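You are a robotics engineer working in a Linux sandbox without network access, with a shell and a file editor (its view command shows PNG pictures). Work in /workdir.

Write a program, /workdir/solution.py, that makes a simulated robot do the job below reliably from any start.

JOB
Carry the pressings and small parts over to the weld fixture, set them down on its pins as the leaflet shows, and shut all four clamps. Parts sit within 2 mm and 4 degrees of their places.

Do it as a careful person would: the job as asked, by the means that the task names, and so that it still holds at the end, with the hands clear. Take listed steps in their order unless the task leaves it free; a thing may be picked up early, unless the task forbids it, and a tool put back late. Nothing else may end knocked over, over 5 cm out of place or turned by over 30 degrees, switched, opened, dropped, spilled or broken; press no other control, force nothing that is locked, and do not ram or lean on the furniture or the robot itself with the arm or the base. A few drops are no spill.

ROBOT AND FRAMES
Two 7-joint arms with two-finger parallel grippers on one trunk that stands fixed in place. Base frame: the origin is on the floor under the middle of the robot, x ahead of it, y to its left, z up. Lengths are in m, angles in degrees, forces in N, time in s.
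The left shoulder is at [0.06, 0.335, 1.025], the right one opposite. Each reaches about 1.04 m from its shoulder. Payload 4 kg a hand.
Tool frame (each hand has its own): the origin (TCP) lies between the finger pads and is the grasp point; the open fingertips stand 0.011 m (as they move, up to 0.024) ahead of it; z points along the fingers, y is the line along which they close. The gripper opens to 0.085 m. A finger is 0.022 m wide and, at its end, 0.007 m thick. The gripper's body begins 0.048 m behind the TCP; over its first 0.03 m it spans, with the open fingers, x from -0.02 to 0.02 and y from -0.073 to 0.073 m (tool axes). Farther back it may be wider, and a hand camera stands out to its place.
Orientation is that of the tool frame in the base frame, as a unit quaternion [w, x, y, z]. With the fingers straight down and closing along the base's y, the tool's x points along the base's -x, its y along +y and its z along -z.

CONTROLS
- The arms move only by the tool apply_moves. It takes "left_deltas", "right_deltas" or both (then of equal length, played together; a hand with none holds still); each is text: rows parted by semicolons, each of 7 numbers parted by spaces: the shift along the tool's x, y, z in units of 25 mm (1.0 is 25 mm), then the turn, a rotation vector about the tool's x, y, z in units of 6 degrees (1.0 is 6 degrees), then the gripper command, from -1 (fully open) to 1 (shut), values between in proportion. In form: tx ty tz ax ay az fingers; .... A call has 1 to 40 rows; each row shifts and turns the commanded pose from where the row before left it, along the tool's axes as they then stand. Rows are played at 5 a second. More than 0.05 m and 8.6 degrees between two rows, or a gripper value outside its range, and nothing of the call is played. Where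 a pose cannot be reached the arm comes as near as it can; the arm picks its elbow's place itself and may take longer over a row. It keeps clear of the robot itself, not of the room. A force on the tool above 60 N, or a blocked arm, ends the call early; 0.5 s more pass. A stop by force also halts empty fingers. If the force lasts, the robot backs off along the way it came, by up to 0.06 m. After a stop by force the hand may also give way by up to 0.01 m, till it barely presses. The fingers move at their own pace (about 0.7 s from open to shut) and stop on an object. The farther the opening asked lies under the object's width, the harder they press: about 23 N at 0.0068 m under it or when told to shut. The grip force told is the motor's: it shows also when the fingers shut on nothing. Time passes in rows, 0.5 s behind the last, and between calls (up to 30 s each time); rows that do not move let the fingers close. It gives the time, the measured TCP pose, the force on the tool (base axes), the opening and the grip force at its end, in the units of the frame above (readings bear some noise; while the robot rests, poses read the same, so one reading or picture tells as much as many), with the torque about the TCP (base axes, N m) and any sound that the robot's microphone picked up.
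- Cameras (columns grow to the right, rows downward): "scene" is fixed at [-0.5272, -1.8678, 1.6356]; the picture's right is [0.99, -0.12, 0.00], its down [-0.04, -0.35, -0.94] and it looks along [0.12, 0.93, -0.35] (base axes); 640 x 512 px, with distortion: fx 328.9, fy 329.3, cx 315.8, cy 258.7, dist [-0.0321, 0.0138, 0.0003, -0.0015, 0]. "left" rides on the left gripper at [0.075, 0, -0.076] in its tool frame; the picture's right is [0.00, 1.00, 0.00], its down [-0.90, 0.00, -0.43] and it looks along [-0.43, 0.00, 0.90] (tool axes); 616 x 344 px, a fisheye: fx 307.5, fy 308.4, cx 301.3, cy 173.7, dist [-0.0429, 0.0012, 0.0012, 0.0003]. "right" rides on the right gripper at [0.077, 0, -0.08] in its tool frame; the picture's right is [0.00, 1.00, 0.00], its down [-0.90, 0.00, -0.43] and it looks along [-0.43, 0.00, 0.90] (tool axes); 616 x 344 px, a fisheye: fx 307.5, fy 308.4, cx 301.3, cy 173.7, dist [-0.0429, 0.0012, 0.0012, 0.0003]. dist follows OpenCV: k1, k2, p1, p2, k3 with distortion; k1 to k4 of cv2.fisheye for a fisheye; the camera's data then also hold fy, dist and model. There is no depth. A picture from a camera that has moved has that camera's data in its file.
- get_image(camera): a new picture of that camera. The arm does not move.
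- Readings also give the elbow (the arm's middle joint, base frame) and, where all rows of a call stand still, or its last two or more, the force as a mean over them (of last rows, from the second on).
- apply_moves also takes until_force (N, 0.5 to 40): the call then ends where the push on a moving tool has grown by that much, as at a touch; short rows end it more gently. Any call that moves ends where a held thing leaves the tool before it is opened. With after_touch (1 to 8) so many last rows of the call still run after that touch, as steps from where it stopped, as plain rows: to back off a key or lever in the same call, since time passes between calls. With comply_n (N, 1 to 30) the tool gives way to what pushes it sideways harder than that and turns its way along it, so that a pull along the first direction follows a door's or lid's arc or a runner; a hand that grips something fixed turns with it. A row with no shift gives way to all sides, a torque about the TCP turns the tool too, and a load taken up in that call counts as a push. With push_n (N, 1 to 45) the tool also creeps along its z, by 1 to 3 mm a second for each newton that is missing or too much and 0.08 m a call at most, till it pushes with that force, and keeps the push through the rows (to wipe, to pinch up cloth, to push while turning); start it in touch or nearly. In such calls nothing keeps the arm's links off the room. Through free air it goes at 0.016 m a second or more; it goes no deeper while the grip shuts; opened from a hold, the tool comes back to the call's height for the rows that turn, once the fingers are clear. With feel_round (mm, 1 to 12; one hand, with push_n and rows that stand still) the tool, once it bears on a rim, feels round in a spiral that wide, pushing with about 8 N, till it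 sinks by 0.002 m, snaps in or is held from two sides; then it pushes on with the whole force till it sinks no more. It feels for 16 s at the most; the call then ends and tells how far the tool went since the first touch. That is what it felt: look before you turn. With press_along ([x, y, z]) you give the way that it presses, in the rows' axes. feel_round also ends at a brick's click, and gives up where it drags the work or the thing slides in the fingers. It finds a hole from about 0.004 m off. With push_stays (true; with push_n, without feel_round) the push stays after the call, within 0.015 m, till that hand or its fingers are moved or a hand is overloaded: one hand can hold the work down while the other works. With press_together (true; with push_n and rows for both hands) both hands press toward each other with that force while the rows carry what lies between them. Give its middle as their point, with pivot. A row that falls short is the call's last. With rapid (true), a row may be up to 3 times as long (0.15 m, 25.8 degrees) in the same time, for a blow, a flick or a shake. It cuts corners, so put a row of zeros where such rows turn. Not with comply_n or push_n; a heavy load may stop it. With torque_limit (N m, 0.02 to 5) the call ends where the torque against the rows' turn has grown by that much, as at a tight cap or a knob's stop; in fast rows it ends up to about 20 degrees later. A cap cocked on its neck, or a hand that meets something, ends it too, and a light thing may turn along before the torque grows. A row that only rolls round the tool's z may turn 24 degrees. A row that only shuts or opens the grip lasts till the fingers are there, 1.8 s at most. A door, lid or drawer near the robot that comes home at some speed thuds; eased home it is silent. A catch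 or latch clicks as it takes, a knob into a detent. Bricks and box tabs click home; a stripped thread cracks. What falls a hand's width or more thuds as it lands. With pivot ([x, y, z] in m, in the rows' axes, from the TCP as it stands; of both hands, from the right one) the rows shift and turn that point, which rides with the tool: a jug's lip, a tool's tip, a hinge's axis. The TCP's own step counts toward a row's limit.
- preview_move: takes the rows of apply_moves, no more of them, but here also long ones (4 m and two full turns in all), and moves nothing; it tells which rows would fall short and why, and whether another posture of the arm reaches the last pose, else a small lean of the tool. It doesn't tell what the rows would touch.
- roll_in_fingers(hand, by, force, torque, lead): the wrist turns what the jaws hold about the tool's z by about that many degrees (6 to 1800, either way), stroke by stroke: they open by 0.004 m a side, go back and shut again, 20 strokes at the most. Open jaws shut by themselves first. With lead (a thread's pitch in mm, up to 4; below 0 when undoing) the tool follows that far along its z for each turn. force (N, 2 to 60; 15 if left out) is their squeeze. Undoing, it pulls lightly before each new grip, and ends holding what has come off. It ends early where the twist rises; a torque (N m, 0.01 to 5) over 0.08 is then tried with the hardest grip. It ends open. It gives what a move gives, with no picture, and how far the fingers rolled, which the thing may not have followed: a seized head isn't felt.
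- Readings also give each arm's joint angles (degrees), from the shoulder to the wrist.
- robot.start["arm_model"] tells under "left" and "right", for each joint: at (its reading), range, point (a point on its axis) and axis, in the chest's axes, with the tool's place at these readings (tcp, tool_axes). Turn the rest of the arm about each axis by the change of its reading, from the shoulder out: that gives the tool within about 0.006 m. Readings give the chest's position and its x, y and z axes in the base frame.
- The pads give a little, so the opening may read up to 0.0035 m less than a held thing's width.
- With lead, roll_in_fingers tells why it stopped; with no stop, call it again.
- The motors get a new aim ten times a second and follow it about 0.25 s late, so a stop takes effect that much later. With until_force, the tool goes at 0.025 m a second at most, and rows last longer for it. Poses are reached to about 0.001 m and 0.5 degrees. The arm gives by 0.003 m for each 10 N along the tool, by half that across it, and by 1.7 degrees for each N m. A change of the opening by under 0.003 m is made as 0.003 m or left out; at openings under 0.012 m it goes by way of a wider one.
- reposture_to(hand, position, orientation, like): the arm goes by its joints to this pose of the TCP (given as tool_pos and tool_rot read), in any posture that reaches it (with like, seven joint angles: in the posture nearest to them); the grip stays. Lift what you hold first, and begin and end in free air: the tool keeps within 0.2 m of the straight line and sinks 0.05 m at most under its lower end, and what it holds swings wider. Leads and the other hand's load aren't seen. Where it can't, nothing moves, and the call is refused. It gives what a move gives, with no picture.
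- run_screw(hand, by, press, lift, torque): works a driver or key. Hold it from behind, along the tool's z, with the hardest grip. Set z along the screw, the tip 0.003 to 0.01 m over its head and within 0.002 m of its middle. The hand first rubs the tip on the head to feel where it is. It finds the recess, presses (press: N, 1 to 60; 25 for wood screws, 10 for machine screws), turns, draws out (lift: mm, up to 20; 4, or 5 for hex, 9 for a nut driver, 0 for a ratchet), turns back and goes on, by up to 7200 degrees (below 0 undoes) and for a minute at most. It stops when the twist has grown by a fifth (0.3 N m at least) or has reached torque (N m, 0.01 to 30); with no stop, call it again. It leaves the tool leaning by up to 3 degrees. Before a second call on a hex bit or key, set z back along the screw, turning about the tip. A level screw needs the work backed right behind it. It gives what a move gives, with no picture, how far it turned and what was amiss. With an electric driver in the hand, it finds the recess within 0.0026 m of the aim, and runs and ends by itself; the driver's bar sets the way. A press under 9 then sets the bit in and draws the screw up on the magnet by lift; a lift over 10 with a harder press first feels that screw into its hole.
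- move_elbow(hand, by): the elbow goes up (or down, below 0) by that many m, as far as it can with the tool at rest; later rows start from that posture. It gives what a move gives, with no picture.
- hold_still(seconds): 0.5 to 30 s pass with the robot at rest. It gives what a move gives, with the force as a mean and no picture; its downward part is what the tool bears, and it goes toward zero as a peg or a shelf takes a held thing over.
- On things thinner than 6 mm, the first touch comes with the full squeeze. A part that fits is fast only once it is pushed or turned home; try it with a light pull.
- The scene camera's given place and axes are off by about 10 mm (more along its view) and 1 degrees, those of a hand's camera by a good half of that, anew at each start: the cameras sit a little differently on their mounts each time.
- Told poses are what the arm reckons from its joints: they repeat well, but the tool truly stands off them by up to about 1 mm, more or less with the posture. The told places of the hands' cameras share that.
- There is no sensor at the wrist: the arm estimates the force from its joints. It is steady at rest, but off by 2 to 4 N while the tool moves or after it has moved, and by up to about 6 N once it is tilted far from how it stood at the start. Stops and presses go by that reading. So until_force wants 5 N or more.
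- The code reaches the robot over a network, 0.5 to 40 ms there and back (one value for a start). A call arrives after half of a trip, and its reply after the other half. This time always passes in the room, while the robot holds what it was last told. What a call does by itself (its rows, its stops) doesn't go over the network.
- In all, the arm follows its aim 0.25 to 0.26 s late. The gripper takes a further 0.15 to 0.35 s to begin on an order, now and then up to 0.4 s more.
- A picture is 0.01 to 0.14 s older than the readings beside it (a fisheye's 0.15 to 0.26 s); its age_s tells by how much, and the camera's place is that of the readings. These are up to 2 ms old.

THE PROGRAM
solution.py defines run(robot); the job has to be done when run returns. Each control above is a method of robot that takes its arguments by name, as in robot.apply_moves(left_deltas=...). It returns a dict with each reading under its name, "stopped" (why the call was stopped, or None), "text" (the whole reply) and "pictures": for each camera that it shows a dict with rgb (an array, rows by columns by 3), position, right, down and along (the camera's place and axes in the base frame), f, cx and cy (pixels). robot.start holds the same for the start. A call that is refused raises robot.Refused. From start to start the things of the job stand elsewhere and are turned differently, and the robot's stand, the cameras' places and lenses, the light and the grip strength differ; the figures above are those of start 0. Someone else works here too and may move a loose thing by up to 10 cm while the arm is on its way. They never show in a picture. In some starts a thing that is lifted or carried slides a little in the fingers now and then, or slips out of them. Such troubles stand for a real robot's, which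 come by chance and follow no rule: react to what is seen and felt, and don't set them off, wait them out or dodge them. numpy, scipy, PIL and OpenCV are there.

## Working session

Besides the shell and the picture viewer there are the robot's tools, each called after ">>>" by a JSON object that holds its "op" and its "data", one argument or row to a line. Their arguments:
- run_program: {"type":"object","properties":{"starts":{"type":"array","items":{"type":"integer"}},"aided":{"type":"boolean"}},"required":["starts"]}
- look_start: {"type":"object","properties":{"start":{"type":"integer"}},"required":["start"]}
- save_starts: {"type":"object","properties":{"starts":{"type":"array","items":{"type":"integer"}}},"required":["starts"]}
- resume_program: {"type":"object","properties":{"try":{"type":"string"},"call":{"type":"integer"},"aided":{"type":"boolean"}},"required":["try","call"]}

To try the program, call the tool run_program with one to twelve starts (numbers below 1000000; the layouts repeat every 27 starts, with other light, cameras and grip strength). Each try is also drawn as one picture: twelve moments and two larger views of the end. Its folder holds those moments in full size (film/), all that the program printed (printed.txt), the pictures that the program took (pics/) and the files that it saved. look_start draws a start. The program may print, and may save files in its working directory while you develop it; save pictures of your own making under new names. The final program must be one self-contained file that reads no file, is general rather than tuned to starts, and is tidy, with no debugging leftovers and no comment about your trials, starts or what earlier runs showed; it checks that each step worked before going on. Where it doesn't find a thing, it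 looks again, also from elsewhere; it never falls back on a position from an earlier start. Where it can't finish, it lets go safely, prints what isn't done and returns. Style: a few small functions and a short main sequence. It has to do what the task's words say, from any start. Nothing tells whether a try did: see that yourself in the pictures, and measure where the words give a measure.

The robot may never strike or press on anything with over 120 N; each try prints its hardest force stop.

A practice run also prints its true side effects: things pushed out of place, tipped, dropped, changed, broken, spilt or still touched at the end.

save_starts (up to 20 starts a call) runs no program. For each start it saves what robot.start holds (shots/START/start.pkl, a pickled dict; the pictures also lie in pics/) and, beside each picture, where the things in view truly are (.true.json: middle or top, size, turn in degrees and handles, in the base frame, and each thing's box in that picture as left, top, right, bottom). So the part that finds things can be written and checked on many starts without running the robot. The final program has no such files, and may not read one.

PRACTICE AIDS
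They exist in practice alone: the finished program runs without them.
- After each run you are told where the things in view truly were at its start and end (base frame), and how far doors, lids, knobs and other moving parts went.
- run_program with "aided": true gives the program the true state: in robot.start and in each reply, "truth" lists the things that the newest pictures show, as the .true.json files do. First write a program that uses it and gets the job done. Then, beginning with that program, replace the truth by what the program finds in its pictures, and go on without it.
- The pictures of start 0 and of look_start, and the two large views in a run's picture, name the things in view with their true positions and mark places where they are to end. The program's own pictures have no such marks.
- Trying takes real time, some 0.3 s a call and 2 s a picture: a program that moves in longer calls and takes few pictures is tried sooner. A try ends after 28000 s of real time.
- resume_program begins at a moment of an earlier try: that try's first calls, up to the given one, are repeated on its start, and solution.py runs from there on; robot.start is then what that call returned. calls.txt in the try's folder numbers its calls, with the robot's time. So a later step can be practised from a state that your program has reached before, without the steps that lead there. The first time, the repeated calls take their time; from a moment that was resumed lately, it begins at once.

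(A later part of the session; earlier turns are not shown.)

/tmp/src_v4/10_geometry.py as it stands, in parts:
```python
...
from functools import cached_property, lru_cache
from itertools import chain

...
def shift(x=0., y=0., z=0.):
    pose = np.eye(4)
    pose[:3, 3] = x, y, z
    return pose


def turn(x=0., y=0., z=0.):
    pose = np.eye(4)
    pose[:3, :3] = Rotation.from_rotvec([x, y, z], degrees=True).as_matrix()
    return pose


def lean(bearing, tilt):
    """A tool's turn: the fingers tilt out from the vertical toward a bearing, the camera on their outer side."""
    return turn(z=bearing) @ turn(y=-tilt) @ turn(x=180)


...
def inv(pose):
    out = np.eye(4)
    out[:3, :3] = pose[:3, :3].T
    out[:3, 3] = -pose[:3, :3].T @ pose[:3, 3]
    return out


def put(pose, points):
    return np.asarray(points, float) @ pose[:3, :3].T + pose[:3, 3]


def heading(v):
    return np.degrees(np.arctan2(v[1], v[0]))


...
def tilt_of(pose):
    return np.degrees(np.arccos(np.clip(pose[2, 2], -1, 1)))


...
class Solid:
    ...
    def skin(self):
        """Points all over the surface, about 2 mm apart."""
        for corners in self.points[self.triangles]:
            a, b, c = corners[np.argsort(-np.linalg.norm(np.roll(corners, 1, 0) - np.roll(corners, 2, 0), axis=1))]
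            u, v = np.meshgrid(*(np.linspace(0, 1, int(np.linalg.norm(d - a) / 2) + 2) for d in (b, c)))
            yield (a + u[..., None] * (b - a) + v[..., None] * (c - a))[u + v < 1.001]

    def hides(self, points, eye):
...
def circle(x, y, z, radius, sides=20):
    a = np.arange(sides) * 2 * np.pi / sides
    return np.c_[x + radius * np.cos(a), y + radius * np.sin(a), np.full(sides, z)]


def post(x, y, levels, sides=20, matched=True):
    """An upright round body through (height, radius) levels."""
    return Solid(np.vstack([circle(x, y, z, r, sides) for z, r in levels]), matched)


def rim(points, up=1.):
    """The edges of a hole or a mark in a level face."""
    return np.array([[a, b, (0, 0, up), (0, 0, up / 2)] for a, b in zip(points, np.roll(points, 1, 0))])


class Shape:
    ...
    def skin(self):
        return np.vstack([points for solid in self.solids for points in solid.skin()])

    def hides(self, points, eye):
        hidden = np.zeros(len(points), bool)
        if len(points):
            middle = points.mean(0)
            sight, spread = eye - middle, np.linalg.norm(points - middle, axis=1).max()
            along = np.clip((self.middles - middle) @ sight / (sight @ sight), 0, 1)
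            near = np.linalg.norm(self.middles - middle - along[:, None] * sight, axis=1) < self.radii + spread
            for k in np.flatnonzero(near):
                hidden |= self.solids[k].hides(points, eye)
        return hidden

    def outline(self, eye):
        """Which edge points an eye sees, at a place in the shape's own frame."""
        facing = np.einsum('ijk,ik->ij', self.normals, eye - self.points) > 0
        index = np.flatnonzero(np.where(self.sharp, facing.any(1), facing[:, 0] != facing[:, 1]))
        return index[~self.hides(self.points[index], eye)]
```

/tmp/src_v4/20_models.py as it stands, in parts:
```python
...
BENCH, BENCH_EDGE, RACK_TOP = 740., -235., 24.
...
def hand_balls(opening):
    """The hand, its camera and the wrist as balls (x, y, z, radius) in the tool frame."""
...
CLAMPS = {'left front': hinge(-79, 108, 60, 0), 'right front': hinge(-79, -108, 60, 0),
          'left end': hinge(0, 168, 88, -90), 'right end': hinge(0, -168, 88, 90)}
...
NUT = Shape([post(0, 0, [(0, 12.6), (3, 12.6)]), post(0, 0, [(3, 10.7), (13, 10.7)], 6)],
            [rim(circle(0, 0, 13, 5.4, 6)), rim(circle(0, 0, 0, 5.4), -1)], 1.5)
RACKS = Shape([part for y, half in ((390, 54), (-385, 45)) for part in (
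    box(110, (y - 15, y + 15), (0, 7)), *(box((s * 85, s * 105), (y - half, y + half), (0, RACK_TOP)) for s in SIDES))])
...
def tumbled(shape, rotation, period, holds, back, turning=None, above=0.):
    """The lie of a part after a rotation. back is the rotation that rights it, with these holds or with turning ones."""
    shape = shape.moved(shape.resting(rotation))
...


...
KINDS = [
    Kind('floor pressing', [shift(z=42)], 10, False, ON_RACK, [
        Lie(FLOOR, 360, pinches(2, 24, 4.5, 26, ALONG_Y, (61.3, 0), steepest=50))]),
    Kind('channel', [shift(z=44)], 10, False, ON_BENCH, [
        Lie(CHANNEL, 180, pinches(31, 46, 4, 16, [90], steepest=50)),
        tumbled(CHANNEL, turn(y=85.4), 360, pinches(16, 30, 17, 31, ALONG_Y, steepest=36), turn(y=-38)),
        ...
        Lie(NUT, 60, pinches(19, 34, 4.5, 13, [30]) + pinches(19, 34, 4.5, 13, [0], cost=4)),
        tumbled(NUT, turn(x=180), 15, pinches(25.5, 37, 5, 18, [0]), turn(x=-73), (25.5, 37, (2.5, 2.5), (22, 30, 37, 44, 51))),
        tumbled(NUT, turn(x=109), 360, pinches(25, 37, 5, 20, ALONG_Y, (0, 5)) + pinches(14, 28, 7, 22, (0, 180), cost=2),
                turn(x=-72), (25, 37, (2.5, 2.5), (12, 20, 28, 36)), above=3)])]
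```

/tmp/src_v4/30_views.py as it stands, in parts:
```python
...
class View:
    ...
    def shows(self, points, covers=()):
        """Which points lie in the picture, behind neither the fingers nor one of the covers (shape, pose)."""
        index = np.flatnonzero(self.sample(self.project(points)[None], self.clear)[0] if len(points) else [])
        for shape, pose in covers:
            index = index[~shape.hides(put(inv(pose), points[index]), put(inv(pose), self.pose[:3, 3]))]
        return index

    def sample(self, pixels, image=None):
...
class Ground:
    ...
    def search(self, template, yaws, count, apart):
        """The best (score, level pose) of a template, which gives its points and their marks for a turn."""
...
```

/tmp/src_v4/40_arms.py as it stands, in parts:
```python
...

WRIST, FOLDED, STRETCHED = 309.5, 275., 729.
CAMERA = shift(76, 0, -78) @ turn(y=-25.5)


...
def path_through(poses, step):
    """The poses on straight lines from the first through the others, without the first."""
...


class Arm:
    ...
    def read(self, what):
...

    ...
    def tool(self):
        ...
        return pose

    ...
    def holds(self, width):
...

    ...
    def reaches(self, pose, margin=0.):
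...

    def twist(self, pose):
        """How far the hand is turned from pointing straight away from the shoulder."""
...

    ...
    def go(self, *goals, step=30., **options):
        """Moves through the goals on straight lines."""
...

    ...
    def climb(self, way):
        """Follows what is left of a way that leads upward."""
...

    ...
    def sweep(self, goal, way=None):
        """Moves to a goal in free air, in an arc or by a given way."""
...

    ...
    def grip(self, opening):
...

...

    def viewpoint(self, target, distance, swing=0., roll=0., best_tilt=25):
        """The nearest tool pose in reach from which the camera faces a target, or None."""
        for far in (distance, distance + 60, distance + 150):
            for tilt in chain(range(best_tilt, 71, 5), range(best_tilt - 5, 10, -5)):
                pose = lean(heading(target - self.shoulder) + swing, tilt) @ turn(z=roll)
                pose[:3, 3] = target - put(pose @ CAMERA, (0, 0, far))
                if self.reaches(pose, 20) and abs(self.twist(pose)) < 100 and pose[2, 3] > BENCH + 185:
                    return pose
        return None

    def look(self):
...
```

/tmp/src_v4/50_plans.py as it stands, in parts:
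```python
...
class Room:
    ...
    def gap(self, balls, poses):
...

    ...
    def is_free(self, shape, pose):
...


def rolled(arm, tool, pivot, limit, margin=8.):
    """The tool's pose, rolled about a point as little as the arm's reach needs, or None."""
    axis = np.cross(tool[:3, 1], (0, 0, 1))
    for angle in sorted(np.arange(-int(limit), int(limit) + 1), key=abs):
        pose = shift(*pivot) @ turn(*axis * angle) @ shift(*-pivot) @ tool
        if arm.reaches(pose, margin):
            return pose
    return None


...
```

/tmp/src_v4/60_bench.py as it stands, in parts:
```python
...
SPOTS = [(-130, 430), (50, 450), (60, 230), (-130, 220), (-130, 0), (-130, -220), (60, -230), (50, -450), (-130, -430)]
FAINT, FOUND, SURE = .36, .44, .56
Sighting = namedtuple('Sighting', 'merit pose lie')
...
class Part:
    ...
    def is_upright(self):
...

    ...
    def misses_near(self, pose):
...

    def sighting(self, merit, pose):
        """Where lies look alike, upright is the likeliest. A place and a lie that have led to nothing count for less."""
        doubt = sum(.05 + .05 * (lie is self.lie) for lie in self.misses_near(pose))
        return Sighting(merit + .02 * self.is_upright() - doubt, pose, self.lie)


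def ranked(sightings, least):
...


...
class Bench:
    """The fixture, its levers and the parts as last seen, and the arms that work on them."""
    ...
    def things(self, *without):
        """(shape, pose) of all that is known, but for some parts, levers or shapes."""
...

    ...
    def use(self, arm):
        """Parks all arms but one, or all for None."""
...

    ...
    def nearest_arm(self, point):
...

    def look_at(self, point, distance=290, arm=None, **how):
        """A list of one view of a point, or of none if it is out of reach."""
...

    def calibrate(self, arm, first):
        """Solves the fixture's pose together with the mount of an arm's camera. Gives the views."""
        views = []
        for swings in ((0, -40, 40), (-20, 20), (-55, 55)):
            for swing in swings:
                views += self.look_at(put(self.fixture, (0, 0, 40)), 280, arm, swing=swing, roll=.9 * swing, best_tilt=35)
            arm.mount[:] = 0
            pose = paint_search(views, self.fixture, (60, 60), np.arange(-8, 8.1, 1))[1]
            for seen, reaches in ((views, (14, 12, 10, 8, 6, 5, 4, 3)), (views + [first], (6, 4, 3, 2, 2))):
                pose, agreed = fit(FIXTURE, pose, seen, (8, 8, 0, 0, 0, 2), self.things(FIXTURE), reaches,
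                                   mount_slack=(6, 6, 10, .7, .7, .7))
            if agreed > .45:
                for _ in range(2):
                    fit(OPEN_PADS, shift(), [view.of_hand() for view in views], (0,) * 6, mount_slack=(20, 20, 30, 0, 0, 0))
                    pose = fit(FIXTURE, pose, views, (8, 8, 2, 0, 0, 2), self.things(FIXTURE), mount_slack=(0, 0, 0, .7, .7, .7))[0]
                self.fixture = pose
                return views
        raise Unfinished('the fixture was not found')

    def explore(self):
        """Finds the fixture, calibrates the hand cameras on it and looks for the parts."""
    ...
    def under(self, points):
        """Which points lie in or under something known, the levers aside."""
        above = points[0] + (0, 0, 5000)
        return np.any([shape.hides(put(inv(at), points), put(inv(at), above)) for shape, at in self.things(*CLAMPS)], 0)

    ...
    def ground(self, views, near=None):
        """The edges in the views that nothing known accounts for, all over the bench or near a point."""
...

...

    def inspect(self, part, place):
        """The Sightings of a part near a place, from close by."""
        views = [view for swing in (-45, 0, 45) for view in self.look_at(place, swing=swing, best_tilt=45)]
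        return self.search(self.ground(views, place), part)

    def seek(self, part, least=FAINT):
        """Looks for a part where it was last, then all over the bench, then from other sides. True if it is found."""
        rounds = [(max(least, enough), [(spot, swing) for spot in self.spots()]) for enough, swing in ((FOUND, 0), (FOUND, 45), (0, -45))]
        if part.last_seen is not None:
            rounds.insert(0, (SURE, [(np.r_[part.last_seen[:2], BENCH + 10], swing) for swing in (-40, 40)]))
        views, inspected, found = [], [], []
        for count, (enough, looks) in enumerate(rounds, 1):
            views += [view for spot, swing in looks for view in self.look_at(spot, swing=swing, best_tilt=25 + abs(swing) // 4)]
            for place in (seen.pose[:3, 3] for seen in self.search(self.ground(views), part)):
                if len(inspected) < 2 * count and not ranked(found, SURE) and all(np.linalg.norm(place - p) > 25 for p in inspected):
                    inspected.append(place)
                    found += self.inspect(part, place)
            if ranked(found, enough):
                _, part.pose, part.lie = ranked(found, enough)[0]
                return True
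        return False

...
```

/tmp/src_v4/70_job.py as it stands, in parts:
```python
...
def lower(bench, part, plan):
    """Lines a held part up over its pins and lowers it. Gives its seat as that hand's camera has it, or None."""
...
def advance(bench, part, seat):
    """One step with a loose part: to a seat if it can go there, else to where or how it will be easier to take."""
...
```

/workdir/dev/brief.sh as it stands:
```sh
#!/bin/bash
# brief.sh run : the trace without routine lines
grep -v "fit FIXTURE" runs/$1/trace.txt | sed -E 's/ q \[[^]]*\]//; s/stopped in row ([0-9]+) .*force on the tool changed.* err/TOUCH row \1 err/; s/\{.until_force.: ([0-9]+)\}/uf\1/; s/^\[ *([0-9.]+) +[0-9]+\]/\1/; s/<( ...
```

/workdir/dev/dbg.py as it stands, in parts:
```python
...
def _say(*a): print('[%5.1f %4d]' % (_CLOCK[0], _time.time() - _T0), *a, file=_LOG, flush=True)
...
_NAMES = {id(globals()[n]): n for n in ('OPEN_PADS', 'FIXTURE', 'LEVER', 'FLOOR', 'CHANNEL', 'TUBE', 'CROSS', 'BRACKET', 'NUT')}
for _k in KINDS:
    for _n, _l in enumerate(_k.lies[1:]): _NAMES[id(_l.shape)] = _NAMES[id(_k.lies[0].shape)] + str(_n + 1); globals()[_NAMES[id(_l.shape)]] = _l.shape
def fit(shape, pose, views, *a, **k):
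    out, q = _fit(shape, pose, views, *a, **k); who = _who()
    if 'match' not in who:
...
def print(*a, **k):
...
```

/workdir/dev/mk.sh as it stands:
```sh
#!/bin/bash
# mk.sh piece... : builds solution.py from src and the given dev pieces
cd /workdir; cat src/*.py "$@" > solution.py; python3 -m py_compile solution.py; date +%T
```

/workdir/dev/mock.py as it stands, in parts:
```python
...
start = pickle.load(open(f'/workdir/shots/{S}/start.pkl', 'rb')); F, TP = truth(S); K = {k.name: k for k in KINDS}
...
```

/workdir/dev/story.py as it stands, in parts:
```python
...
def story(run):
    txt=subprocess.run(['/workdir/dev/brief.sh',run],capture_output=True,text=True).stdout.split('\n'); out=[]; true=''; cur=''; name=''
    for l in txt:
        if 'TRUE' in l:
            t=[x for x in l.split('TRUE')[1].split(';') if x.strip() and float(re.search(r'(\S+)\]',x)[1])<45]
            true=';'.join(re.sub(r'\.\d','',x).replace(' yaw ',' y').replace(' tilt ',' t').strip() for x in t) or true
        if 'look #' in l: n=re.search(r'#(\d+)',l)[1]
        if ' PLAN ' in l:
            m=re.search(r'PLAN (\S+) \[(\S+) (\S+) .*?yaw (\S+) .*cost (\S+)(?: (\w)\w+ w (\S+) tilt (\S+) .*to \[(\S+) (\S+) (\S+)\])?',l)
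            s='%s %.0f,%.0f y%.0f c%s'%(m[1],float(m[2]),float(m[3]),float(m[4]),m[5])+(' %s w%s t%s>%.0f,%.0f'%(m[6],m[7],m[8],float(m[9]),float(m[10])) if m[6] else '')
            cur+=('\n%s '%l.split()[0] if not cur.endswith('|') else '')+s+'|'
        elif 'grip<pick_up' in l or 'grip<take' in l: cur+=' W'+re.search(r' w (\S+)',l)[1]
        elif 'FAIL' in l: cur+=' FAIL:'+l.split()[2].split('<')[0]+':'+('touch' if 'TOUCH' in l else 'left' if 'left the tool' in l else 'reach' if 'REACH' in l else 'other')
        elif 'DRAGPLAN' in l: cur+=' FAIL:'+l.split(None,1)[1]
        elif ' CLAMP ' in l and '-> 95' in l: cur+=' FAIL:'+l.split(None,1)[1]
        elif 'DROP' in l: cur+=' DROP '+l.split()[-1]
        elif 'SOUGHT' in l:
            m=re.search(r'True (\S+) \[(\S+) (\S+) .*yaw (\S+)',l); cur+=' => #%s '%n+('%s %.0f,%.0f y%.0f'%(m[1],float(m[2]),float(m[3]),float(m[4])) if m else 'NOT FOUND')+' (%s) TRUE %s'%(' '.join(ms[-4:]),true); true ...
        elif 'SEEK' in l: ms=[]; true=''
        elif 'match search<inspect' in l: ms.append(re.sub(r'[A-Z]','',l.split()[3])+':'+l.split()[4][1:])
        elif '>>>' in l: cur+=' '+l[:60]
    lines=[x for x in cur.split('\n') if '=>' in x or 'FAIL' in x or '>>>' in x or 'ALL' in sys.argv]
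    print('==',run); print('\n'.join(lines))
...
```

```bash
cd /workdir; python3 - <<'EOF'
import re
def sub(f,a,b):
    s=open(f).read(); assert s.count(a)==1,(f,a,s.count(a)); open(f,'w').write(s.replace(a,b))
sub('src/10_geometry.py','from itertools import chain','from itertools import chain, islice')
sub('src/20_models.py','''RACKS = Shape(''','''ROLLED_NUT = Shape([NUT.solids[0], post(0, 0, [(3, 10.2), (13, 10.2)])], [rim(circle(0, 0, 13, 4.8)), rim(circle(0, 0, 0, 4.8), -1)], 1.5)
RACKS = Shape(''')
sub('src/20_models.py','tumbled(NUT, turn(x=180)','tumbled(ROLLED_NUT, turn(x=180)')
sub('src/20_models.py','tumbled(NUT, turn(x=109)','tumbled(ROLLED_NUT, turn(x=108)')
sub('src/40_arms.py','''WRIST, FOLDED, STRETCHED = 309.5, 275., 729.
''','''WRIST, FOLDED, STRETCHED = 309.5, 275., 729.
OVERHEAD = BENCH + 185
''')
sub('src/40_arms.py','''    def viewpoint(self, target, distance, swing=0., roll=0., best_tilt=25):
        """The nearest tool pose in reach from which the camera faces a target, or None."""
        for far in (distance, distance + 60, distance + 150):
            for tilt in chain(range(best_tilt, 71, 5), range(best_tilt - 5, 10, -5)):
                pose = lean(heading(target - self.shoulder) + swing, tilt) @ turn(z=roll)
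                pose[:3, 3] = target - put(pose @ CAMERA, (0, 0, far))
                if self.reaches(pose, 20) and abs(self.twist(pose)) < 100 and pose[2, 3] > BENCH + 185:
''','''    def facing(self, target, distance, tilt, swing, roll=0.):
        """A tool pose in which the camera faces a target."""
        pose = lean(heading(target - self.shoulder) + swing, tilt) @ turn(z=roll)
        return shift(*target - put(pose @ CAMERA, (0, 0, distance))) @ pose

    def viewpoint(self, target, distance, swing=0., roll=0., best_tilt=25):
        """The nearest tool pose overhead and in reach from which the camera faces a target, or None."""
        for far in (distance, distance + 60, distance + 150):
            for tilt in chain(range(best_tilt, 71, 5), range(best_tilt - 5, 10, -5)):
                pose = self.facing(target, far, tilt, swing, roll)
                if self.reaches(pose, 20) and abs(self.twist(pose)) < 100 and pose[2, 3] > OVERHEAD:
''')
sub('src/60_bench.py','''        doubt = sum(.05 + .05 * (lie is self.lie) for lie in self.misses_near(pose))
        return Sighting(merit + .02 * self.is_upright() - doubt, pose, self.lie)''','''        trust = .75 ** sum(1 + (lie is self.lie) for lie in self.misses_near(pose))
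        return Sighting(trust * (merit + .02 * self.is_upright()) + (1 - trust) * (FAINT - .02), pose, self.lie)''')
sub('src/60_bench.py','''    def calibrate(self''','''    def peer_at(self, point, distance, tilt, swing):
        """A list of one view of a point from as near as the room lets the hand come, or of none if that isn't worth it."""
        arm, room, around = self.nearest_arm(point), self.room(None), circle(*point, 8, 5)
        for far in np.arange(distance, distance + 200, 20):
            pose = arm.facing(point, far, tilt, swing)
            high, eye = shift(z=max(0, OVERHEAD - pose[2, 3])) @ pose, (pose @ CAMERA)[:3, 3]
            if (all(arm.reaches(p, 15) and abs(arm.twist(p)) < 100 for p in (high, pose))
                    and (pose[2, 3] > OVERHEAD or room.gap(hand_balls(85) + (0, 0, 0, 10), path_through([high, pose], 10)) > 0)
                    and hidden(around, eye, self.things()).mean() < .5):
                self.use(arm)
                arm.asked = 85.
                views = [arm.look()] if arm.sweep(high) and arm.go(pose) else []
                arm.climb([high])
                return views
        return []

    def calibrate(self''')
sub('src/60_bench.py','''        above = points[0] + (0, 0, 5000)
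        return np.any([shape.hides(put(inv(at), points), put(inv(at), above)) for shape, at in self.things(*CLAMPS)], 0)''','''        return hidden(points, points[0] + (0, 0, 5000), self.things(*CLAMPS))''')
sub('src/30_views.py','''        for shape, pose in covers:
            index = index[~shape.hides(put(inv(pose), points[index]), put(inv(pose), self.pose[:3, 3]))]
        return index
''','''        return index[~hidden(points[index], self.pose[:3, 3], covers)]
''')
sub('src/10_geometry.py','''        return index[~self.hides(self.points[index], eye)]
''','''        return index[~self.hides(self.points[index], eye)]


def hidden(points, eye, things):
    """Which points lie in or behind one of the things (shape, pose)."""
    covered = np.zeros(len(points), bool)
    for shape, pose in things:
        covered[~covered] = shape.hides(put(inv(pose), points[~covered]), put(inv(pose), eye))
    return covered
''')
sub('src/10_geometry.py','''        hidden = np.zeros(len(points), bool)
        if len(points):''','''        covered = np.zeros(len(points), bool)
        if len(points):''')
sub('src/10_geometry.py','''                hidden |= self.solids[k].hides(points, eye)
        return hidden''','''                covered |= self.solids[k].hides(points, eye)
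        return covered''')
sub('src/60_bench.py','''    def inspect(self, part, place):
        """The Sightings of a part near a place, from close by."""
        views = [view for swing in (-45, 0, 45) for view in self.look_at(place, swing=swing, best_tilt=45)]
        return self.search(self.ground(views, place), part)
''','''    def inspect(self, part, place):
        """The Sightings of a part near a place, from close by and from three sides."""
        distance = 150 + np.ptp(part.lie.shape.corners, axis=0).max()
        views = (view for slant in SLANTS for view in self.peer_at(place + (0, 0, 10), distance, *slant))
        return self.search(self.ground(islice(views, 3), place), part)
''')
sub('src/60_bench.py','''FAINT, FOUND, SURE''','''SLANTS = (55, 50), (0, 0), (55, -50), (55, 0), (45, 85), (45, -85), (25, 0), (35, 40), (35, -40)
FAINT, FOUND, SURE''')
EOF
cat dev/exp_drop.py; cat dev/mock.py | head -120
```

```text
# ---- experiment: drop each small part once, then let the program recover
_pick = pick_up; _rng = []
def pick_up(part, plan):
    ok = _pick(part, plan); arm = plan.arm
    if not _rng: _rng.append(np.random.default_rng(int(abs(plan.start[1, 3]) * 1000)))
    rng = _rng[0]
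    if not ok or len(part.kind.lies) < 2 or hasattr(part, 'dropped'): return ok
    part.dropped = True; name = part.kind.name
    low = name == 'crush tube' or rng.random() < .3
    for _ in range(6):
        angle = rng.choice([-1, 1]) * rng.uniform(25, 45); side = rng.uniform(-20, 20)
        if name == 'channel': angle, side = angle / 4, rng.choice([-25, 25])
        goal = shift(z=-115 if low and name != 'channel' else -30) @ arm.aim @ turn(y=angle) @ turn(x=side)
        if arm.reaches(goal, 10) and _B[0].room(part).gap(hand_balls(85), [goal]) > 5: arm.go(goal); break
    arm.grip(85.); arm.go(plan.lift[3]); _say('DROP', name, 'from', _loc(plan.start), 'low' if low else 'high')
    return False
_assemble = assemble
def assemble(bench, kind):
    try: _assemble(bench, kind)
    except Unfinished as e: print('GAVE UP', e)
"""A crude kinematic stand-in for the robot, with a ray-cast picture: for testing the program's logic offline.
usage: mock.py start [fault ...]"""
import sys, os, pickle, glob, json
os.makedirs(f'/workdir/runs/mock{sys.argv[1]}', exist_ok=True); os.chdir(f'/workdir/runs/mock{sys.argv[1]}')
exec(open('/workdir/dev/lib.py').read()); exec(open('/workdir/dev/dbg.py').read()); exec(open('/workdir/dev/' + os.environ['EXP']).read() if 'EXP' in os.environ else '')
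S = int(sys.argv[1]); FAULTS = [f.split(':') for f in sys.argv[2:]]
start = pickle.load(open(f'/workdir/shots/{S}/start.pkl', 'rb')); F, TP = truth(S); K = {k.name: k for k in KINDS}
PIC = start['pictures']['left']; rng = np.random.default_rng(S)
u = np.stack(np.meshgrid(np.arange(616), np.arange(344)), -1); fl = (u - (PIC['cx'], PIC['cy'])) / (PIC['f'], PIC['fy']); be = an = np.linalg.norm(fl, axis=-1, keepdims=True) + 1e-9
for _ in range(6): an = be / np.polyval(np.r_[PIC['dist'][::-1], 1], an ** 2)
RAYS = np.concatenate([np.sin(an) * fl / be, np.cos(an)], -1).astype(np.float32)
COL = {'floor pressing': (60, 60, 62), 'cross member': (75, 75, 80), 'channel': (225, 225, 230), 'seat bracket': (225, 225, 230), 'crush tube': (200, 165, 70), 'weld nut': (200, 110, 60)}
class Refused(Exception): pass
class Mock:
    Refused = Refused
    def __init__(s):
        s.tool = {h: tool_of(start, h) for h in ('left', 'right')}; s.w = {'left': 85., 'right': 85.}; s.clock = 0
        s.parts = [[K[k], P.copy(), None] for k, P in TP]; s.lev = dict.fromkeys(CLAMPS, 95.); s.holdlev = None; s.count = {}
        s.mount = {h: rng.normal(size=6) * [4, 4, 8, .4, .4, .4] for h in s.w}; s.start = s.readings()
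    def readings(s):
        r = dict(clock=s.clock, stopped=None, text='')
        for h, T in s.tool.items():
            r.update({h + '_tool_pos': list(T[:3, 3] / 1000), h + '_tool_rot': list(np.roll(Rotation.from_matrix(T[:3, :3]).as_quat(), 1)), h + '_width': s.w[h] / 1000, h + '_contact_force': [0, 0, 0], h + '_joint angles': [0] * 7, h + '_elbow': [0, 0, 1.3]})
        return r
    def settle(s, p):
        kind, P = p[0], p[1]; L = inv(F) @ P
        for seat in kind.seats:
            if np.linalg.norm((L - seat)[:2, 3]) < 4 and L[2, 2] > .9: p[1] = F @ seat @ turn(z=heading(L[:3, 0])); return
        pts = kind.lies[0].shape.corners; hull = ConvexHull(pts); com = {'weld nut': (0, 0, 5.7), 'seat bracket': (0, 0, 15.5), 'channel': (0, 0, 4.8)}.get(kind.name, pts.mean(0)); up = P[2, :3].copy(); d = pts - com
        for it in range(4000):
            low = d[(d @ up).argmin()]; g = low - up * (low @ up); up += g / 20 * (.004 if it < 3500 else .0005); up /= np.linalg.norm(up)
        up = -hull.equations[(hull.equations[:, :3] @ up).argmin(), :3]
        w = P[:3, :3] @ up; ax = np.cross(w, (0, 0, 1)); c = put(P, kind.lies[0].shape.corners.mean(0))
        P = shift(*c) @ turn(*np.degrees(ax * np.arcsin(min(1, np.linalg.norm(ax))) / (np.linalg.norm(ax) + 1e-9))) @ shift(*-c) @ P
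        l = put(inv(F), c); z = 24 if kind.rests is ON_RACK and 320 < abs(l[1]) < 450 and abs(l[0]) < 90 else 0
        if -101 < l[0] < 91 and abs(l[1]) < 189: z = 44 if -50 < l[0] < 60 and abs(l[1]) < 140 and any(q[0].name == 'floor pressing' and q is not p and np.linalg.norm((q[1] - F)[:2, 3]) < 5 for q in s.parts) else 16
        p[1] = shift(z=BENCH + z - put(P, kind.lies[0].shape.corners)[:, 2].min()) @ P
    def faults(s, h):
        for f in list(FAULTS):
            for p in s.parts:
                if f[1] not in p[0].name or f not in FAULTS: continue
                l = put(inv(F), p[1][:3, 3]); v = np.array([float(x) for x in f[2].split(',')] + [0] * 6)[:6]
                if f[0] == 'move' and p[2] is None and l[2] < 35 and np.linalg.norm(s.tool[h][:3, 3] - p[1][:3, 3]) < float(f[3]) and s.w[h] < 80:
                    p[1] = shift(*F[:3, :3] @ v[:3]) @ p[1] @ turn(*v[3:]); s.settle(p); FAULTS.remove(f); _say('FAULT', f)
                if f[0] in ('drop', 'slide') and p[2] is not None and (l[2] > 90 if f[3] == 'lift' else np.hypot(l[0], l[1]) < float(f[3])):
                    c = p[0].lies[0].shape.corners.mean(0); p[1] = shift(*F[:3, :3] @ v[:3]) @ p[1] @ shift(*c) @ turn(*v[3:]) @ shift(*-c); FAULTS.remove(f); _say('FAULT', f)
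                    if f[0] == 'drop': p[2] = None; s.settle(p)
                    else: p[2] = (h, inv(s.tool[h]) @ p[1], p[2][2])
    def step(s, h, T, asked):
        s.tool[h] = T; s.clock += .2; held = [p for p in s.parts if p[2] and p[2][0] == h]
        for p in held:
            p[1] = T @ p[2][1]
            if asked > p[2][2] + 1: p[2] = None; s.settle(p)
        tip = put(T, (0, 0, 12))
        if s.holdlev and asked < 17: l = put(inv(F @ CLAMPS[s.holdlev]), tip); s.lev[s.holdlev] = np.clip(np.degrees(np.arctan2(-l[0], l[2])), 0, 95); s.w[h] = 17; return
        s.holdlev = None
        if not any(p[2] and p[2][0] == h for p in s.parts) and asked < s.w[h] - .5:
            for p in s.parts:
                q = put(inv(T) @ p[1], p[0].lies[0].shape.skin); q = q[(abs(q[:, 0]) < 11) & (q[:, 2] < 23) & (q[:, 2] > -15) & (abs(q[:, 1]) < s.w[h] / 2)]
                if len(q) and np.ptp(q[:, 1]) > asked: p[2] = (h, shift(y=-(q[:, 1].max() + q[:, 1].min()) / 2) @ inv(T) @ p[1], np.ptp(q[:, 1]))
            for c, a in s.lev.items():
                if asked < 17 and np.linalg.norm(put(F @ lever_pose(c, a), (0, 0, 70)) - tip) < 12: s.holdlev = c
        s.w[h] = max([asked] + [p[2][2] for p in s.parts if p[2] and p[2][0] == h]); s.faults(h)
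    def apply_moves(s, left_deltas=None, right_deltas=None, **o):
        h = 'left' if left_deltas else 'right'; rows = np.array([r.split() for r in (left_deltas or right_deltas).split(';')], float); assert len(rows) <= 40
        for r in rows:
            assert np.linalg.norm(r[:3]) <= 2 and np.linalg.norm(r[3:6]) * 6 <= 8.6 and abs(r[6]) <= 1, r
            T = s.tool[h] @ nudge(r[:6] * (25, 25, 25, 6, 6, 6))
            if not 255 < Arm(None, h, start).stretch(T) < 735: _say('MOCK out of reach'); break
            s.step(h, T, (1 - r[6]) * 42.5)
        return s.readings()
    def reposture_to(s, hand, position, orientation, like=None):
        s.step(hand, tool_of({hand + '_tool_pos': position, hand + '_tool_rot': orientation}, hand), s.w[hand]); s.clock += 3; return s.readings()
    def hold_still(s, seconds): s.clock += seconds; return s.readings()
    def get_image(s, camera):
        told = s.tool[camera] @ CAMERA @ turn(z=90); cam = told @ nudge(s.mount[camera]); eye = cam[:3, 3]
        R = RAYS @ cam[:3, :3].T.astype(np.float32); D = np.where(R[..., 2] < -.01, (BENCH - eye[2]) / np.minimum(R[..., 2], -.01), 1e4); im = np.full((344, 616, 3), 150.)
        v = View.__new__(View); v.focal, v.centre, v.dist = np.array([PIC['f'], PIC['fy']]), np.array([PIC['cx'], PIC['cy']]), np.array(PIC['dist'])
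        items = [(x, F, (205, 200, 210) if k == 0 else (170, 80, 40) if 1 <= (k - 1) % 14 + 1 <= 3 and k < 29 else (110, 110, 105), None) for k, x in enumerate(FIXTURE.solids)] + [(x, F, (90, 110, 110), None) for x in RACKS.solids]
        items += [(x, F @ lever_pose(c, a), (200, 35, 30) if k == 0 else (190, 190, 190), None) for c, a in s.lev.items() for k, x in enumerate(LEVER.solids)]
        items += [(x, p[1], COL[p[0].name], p[0]) for p in s.parts for x in p[0].lies[0].shape.solids]
        half, tip = s.w[camera] / 2, fingertip(s.w[camera]); items += [(box(11, (g * half, g * (half + 7)), (tip - 38, tip)), s.tool[camera], (30, 30, 30), None) for g in SIDES]
        for x, P, col, kind in items:
            loc = put(inv(cam) @ P, np.vstack([x.points] + [x.edges[:, 0] * t + x.edges[:, 1] * (1 - t) for t in (.25, .5, .75)])); px = v.pixels(loc)
            a, b = np.clip(px.min(0) - 4, 0, (616, 344)).astype(int), np.clip(px.max(0) + 5, 0, (616, 344)).astype(int)
            if (b <= a).any() or (loc[:, 2] < -30).all(): continue
            w = slice(a[1], b[1]), slice(a[0], b[0]); r = R[w] @ P[:3, :3]; e = put(inv(P), eye); den = r @ x.planes[:, :3].T; t = -(x.planes[:, :3] @ e + x.planes[:, 3]) / np.where(abs(den) < 1e-9, 1e-9, den)
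            ent = np.where(den < 0, t, -1e9); k = ent.argmax(-1); t0 = ent.max(-1); hit = (t0 < np.where(den >= 0, t, 1e9).min(-1)) & (t0 > 0) & (t0 < D[w])
            n = x.planes[:, :3] @ P[:3, :3].T; c = (.6 + .4 * n @ (.3, .2, .93))[k][..., None] * np.array(col)
            if kind:
                q = e + r * t0[..., None]
                for y, rad in {'floor pressing': [(70, 4.7), (-70, 4.7), (0, 8.7)], 'channel': [(70, 4.9), (-70, 4.9)], 'cross member': [(70, 4.8), (-70, 4.8), (25, 7.8), (-25, 7.8)]}.get(kind.name, [(0, 5.2)]): c[np.hypot(q[..., 0], q[..., 1] - y) < rad] = 15
            D[w][hit] = t0[hit]; im[w][hit] = c[hit]
        rgb = np.clip(cv2.GaussianBlur(im, (0, 0), .7) + rng.normal(size=im.shape) * 1.5, 0, 255).astype(np.uint8)
        return {'pictures': {camera: dict(PIC, rgb=rgb, position=list(told[:3, 3] / 1000), right=list(told[:3, 0]), down=list(told[:3, 1]), along=list(told[:3, 2]))}}
m = Mock(); run(m)
bad = [(p[0].name, _loc(p[1])) for p in m.parts if not any(np.linalg.norm((inv(F) @ p[1] - x)[:3, 3]) < 2 and abs(wrap(heading((inv(F) @ p[1])[:3, 0]), p[0].lies[0].period)) < max(4, 8 * (p[0].lies[0].period == 15)) for x in p[0].seats)]
print('MOCK', S, 'clock %.0f' % m.clock, 'bad', bad, 'levers', np.round(list(m.lev.values())), 'unused faults', FAULTS)
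```

```bash
cd /workdir; python3 - <<'EOF'
import re
def sub(f,a,b):
    s=open(f).read(); assert s.count(a)==1,(f,a,s.count(a)); open(f,'w').write(s.replace(a,b))
s=open('src/60_bench.py').read()
a=s.index('    def peer_at('); b=s.index('    def calibrate(')
s=s[:a]+s[b:]
a=s.index('    def inspect('); b=s.index('    def seek(')
s=s[:a]+'''    def inspect(self, part, seen):
        """The Sightings of a part about where it was seen, from close by and from the three sides that show most of it."""
        points, views = put(seen.pose, seen.lie.shape.skin[::25]), []
        arm, room = self.nearest_arm(points.mean(0)), self.room(None)
        ways = [way for slant in SLANTS for way in close_looks(room, arm, points, *slant)[:1]]
        ways.sort(key=lambda way: round(3 * hidden(points, (way[1] @ CAMERA)[:3, 3], self.things()).mean()))
        for high, pose in ways[:3]:
            self.use(arm)
            arm.asked = 85.
            views += [arm.look()] if arm.sweep(high) and arm.go(pose) else []
            arm.climb([high])
        return self.search(self.ground(views, seen.pose[:3, 3]), part)

'''+s[b:]
open('src/60_bench.py','w').write(s)
sub('src/60_bench.py','''            for place in (seen.pose[:3, 3] for seen in self.search(self.ground(views), part)):
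                if len(inspected) < 2 * count and not ranked(found, SURE) and all(np.linalg.norm(place - p) > 25 for p in inspected):
                    inspected.append(place)
                    found += self.inspect(part, place)''','''            for seen in self.search(self.ground(views), part):
                place = seen.pose[:3, 3]
                if len(inspected) < 2 * count and not ranked(found, SURE) and all(np.linalg.norm(place - p) > 25 for p in inspected):
                    inspected.append(place)
                    found += self.inspect(part, seen)''')
sub('src/50_plans.py','''def rolled(arm''','''def close_looks(room, arm, points, tilt, swing):
    """The ways (pose overhead, pose under it) by which a hand can come to look at some points, the nearest first."""
    distances = 150 + np.ptp(points, axis=0).max() + np.arange(0, 200, 20)
    poses = [arm.facing(points.mean(0), distance, tilt, swing) for distance in distances]
    ways = [(shift(z=max(0, OVERHEAD - pose[2, 3])) @ pose, pose) for pose in poses]
    return [way for way in ways if all(arm.reaches(pose, 15) and abs(arm.twist(pose)) < 100 for pose in way)
            and room.gap(hand_balls(85) + (0, 0, 0, 10), path_through(way, 10)) > 0]


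def rolled(arm''')
sub('src/10_geometry.py','from itertools import chain, islice','from itertools import chain')
EOF
cat > dev/exp_tumble.py <<'EOF'


# ---- experiment: tumble the small parts again and again, and let the program right them
_rng = []
def install(bench, part, plan):
    arm = plan.arm
    if not _rng: _rng.append(np.random.default_rng(int(abs(plan.start[1, 3]) * 1000)))
    rng, room = _rng[0], bench.room(part); part.drops = getattr(part, 'drops', 0) + 1; part.tried = []; part.misses = []
    arm.climb([shift(z=plan.lower[3][2, 3] - arm.tool[2, 3]) @ arm.tool]); held = inv(plan.lift[0]) @ plan.start
    for _ in range(300):
        p = put(bench.fixture, (rng.uniform(-165, 10), rng.choice([-1, 1]) * rng.uniform(150, 310), 0))
        tilt = rng.choice([0, 64, 70]); tool = shift(*p + (0, 0, rng.choice([35, 50, 70]))) @ lean(heading(p - arm.shoulder) + rng.uniform(-50, 50), tilt) @ shift(z=-12); high = shift(z=140) @ tool
        if tilt_of(tool @ held) > 30 and arm.reaches(tool, 10) and arm.reaches(high, 10) and room.gap(hand_balls(60), path_through([high, tool], 8)) > 3 and room.is_free(NUT, shift(*p)): break
    else: tool = high = plan.lift[3]
    arm.sweep(high); arm.go(tool); arm.grip(arm.opening + 14); arm.go(high); part.pose = tool
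    _say('DROP', part.kind.name, 'over', '%.0f,%.0f' % tuple(put(inv(bench.fixture), tool[:3, 3])[:2]))
    return False
def run(robot):
    bench = Bench(robot); bench.explore(); K = {k.name: k for k in KINDS}
    for name, count in (('weld nut', 5), ('seat bracket', 2), ('crush tube', 1)):
        parts = [p for p in bench.parts if p.kind is K[name] and p.pose is not None]
        part = min(parts, key=lambda p: put(inv(bench.fixture), p.pose[:3, 3])[0] + 200 * (abs(put(inv(bench.fixture), p.pose[:3, 3])[1]) < 170))
        for _ in range(4 * count + 2):
            if part.pose is None and not bench.seek(part): print('GAVE UP', name, 'not found'); break
            if getattr(part, 'drops', 0) >= count and part.is_upright(): break
            advance(bench, part, int(put(inv(bench.fixture), part.pose[:3, 3])[1] < 0))
        else: print('GAVE UP', name)
        if part.pose is None: bench.seek(part)
    bench.use(None)
EOF
(EXP=exp_tumble.py timeout 500 python3 dev/mock.py 5 2>&1 | tail -5) ; python3 dev/story.py mock5 | cut -c1-200
```

```text
MOCK 5 clock 476 bad [('floor pressing', '[  0.3 383.8  24.4] yaw 90.0 tilt 0.0'), ('channel', '[-165.  -346.     0.4] yaw -1.0 tilt 0.0'), ('cross member', '[  -0.  -385.1   24.4] yaw 90.0 tilt 0.0'), ('crush tube', '[-136.9  -95.     0.4] yaw 105.0 tilt 0.0'), ('seat bracket', '[-96.9 283.    0.4] yaw -106.4 tilt 0.0'), ('weld nut', '[-175.8   43.     0.9] yaw -128.0 tilt 0.0'), ('crush tube', '[-110.   509.9    0.4] yaw -153.0 tilt 0.0'), ('seat bracket', '[  26.  -284.1    0.4] yaw -60.0 tilt 0.0'), ('weld nut', '[ -52.9 -254.6    0.4] yaw -41.4 tilt 0.0')] levers [95. 95. 95. 95.] unused faults []
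== mock5
51.6 NUT -85,-234 y-2 c1.3 l w19 t28>0,-70| W21.4 DROP -72,-252 => #23 NUT -55,-263 y-2 (:.81 1:.57 2:.39) TRUE 
104.8 NUT -55,-263 y-2 c0.7 r w19 t20>0,-70| W21.4 DROP -67,-294 => #30 NUT -45,-294 y30 (:.86 1:.56) TRUE 
140.1 NUT -45,-294 y30 c0.5 r w19 t20>0,-70| W21.4 DROP -93,234 => #37 NUT -73,243 y-7 (:.82 1:.57 2:.38) TRUE 
190.6 NUT -73,243 y-7 c0.8 l w19 t20>0,70| W21.4 DROP -14,273 => #44 NUT 4,258 y50 (:.82 1:.59 2:.38) TRUE 
223.9 NUT 4,258 y50 c4.0 l w19 t20>0,70| W21.4 DROP -74,-249 => #51 NUT -53,-255 y19 (:.81 1:.55 2:.38) TRUE 
280.4 BRACKET -149,245 y74 c2.6 r w40 t20>0,70| W40.0 DROP -122,242 => #58 BRACKET -110,258 y53 (:.70) TRUE 
332.5 BRACKET -110,258 y53 c3.6 r w40 t20>0,70| W40.0 DROP -102,265 => #65 BRACKET -97,283 y74 (:.79) TRUE 
396.4 TUBE -202,317 y0 c1.1 l w17.3 t20>0,70| W17.3 DROP -11,305 => #72 TUBE1 9,293 y56 (1:.82) TRUE 
430.3 TUBE1 9,293 y56 c8.8 l w17.3 t38>-110,501| W17.1 => #79 TUBE -110,510 y-0 (:.89) TRUE  >>> MOCK 5 clock 476 bad [('floor pressing', '[0.3 383.8 24.
```

```bash
cd /workdir; python3 - <<'EOF'
s=open('dev/exp_tumble.py').read()
s=s.replace("for _ in range(300):","for k in range(400):").replace("tilt = rng.choice([0, 64, 70])","tilt = rng.choice([-8, 68, 74])").replace("tilt_of(tool @ held) > 30","tilt_of(tool @ held) > 66 - k / 10")
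s=s.replace("def run(robot):\n","""for _k in KINDS:
    if _k.name in ('weld nut', 'seat bracket'): _k.lies[0].holds[:] = [h._replace(cost=h.cost + 5 * (5 < 180 - tilt_of(h.pose) < 55)) for h in _k.lies[0].holds]
def run(robot):
""")
open('dev/exp_tumble.py','w').write(s)
EOF
(EXP=exp_tumble.py timeout 550 python3 dev/mock.py 5 2>&1 | tail -1 | cut -c1-100) ; python3 dev/story.py mock5 | cut -c1-200; dev/mk.sh dev/dbg.py dev/exp_tumble.py
```

```text
MOCK 5 clock 529 bad [('floor pressing', '[  0.3 383.8  24.4] yaw 90.0 tilt 0.0'), ('channel', '[-16
== mock5
51.6 NUT -85,-234 y-2 c4.1 l w19 t57>0,-70| W21.4 DROP -38,257 => #23 NUT -51,266 y-5 (:.82 1:.57 2:.41) TRUE 
90.0 NUT -51,266 y-5 c5.2 r w19 t57>0,70| W21.4 DROP -162,-161 => #30 NUT -170,-175 y30 (:.84 1:.55 2:.38) TRUE 
141.3 NUT -170,-175 y30 c5.3 r w19 t0>0,-70| W21.4 DROP -75,264 => #37 NUT2 -58,277 y-54 (2:.63) TRUE 
192.8 NUT2 -58,277 y-54 c8.3 l w25 t28>-110,498| W25.2 => #44 NUT -110,510 y-0 (:.84 1:.56 2:.36) TRUE 
232.5 NUT -110,510 y-0 c5.6 l w19 t20>0,70| W21.4 DROP -170,177 => #51 NUT -154,158 y40 (:.82 1:.54 2:.39) TRUE 
269.2 NUT -154,158 y40 c5.8 l w19 t20>0,70| W21.4 DROP -167,-182 => #58 NUT -142,-184 y26 (:.83 1:.54 2:.37) TRUE 
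319.9 BRACKET -149,245 y74 c7.6 r w40 t20>0,70| W40.0 DROP -122,267 => #65 BRACKET -102,276 y24 (:.75) TRUE 
372.6 BRACKET -102,276 y24 c7.7 l w40 t20>0,70| W40.0 DROP -93,-280 => #72 BRACKET -71,-284 y172 (:.70) TRUE 
426.3 TUBE -202,317 y0 c1.1 r w17.3 t20>0,70| W17.3 DROP -150,283 => #79 TUBE1 -144,308 y170 (1:.79) TRUE 
479.4 TUBE1 -144,308 y170 c4.7 l w17.3 t45>-81,260| W17.1 => #86 TUBE -90,260 y1 (:.89) TRUE  >>> MOCK 5 clock 529 bad [('floor pressing', '[0.3 383.8 24.
13:43:22
```

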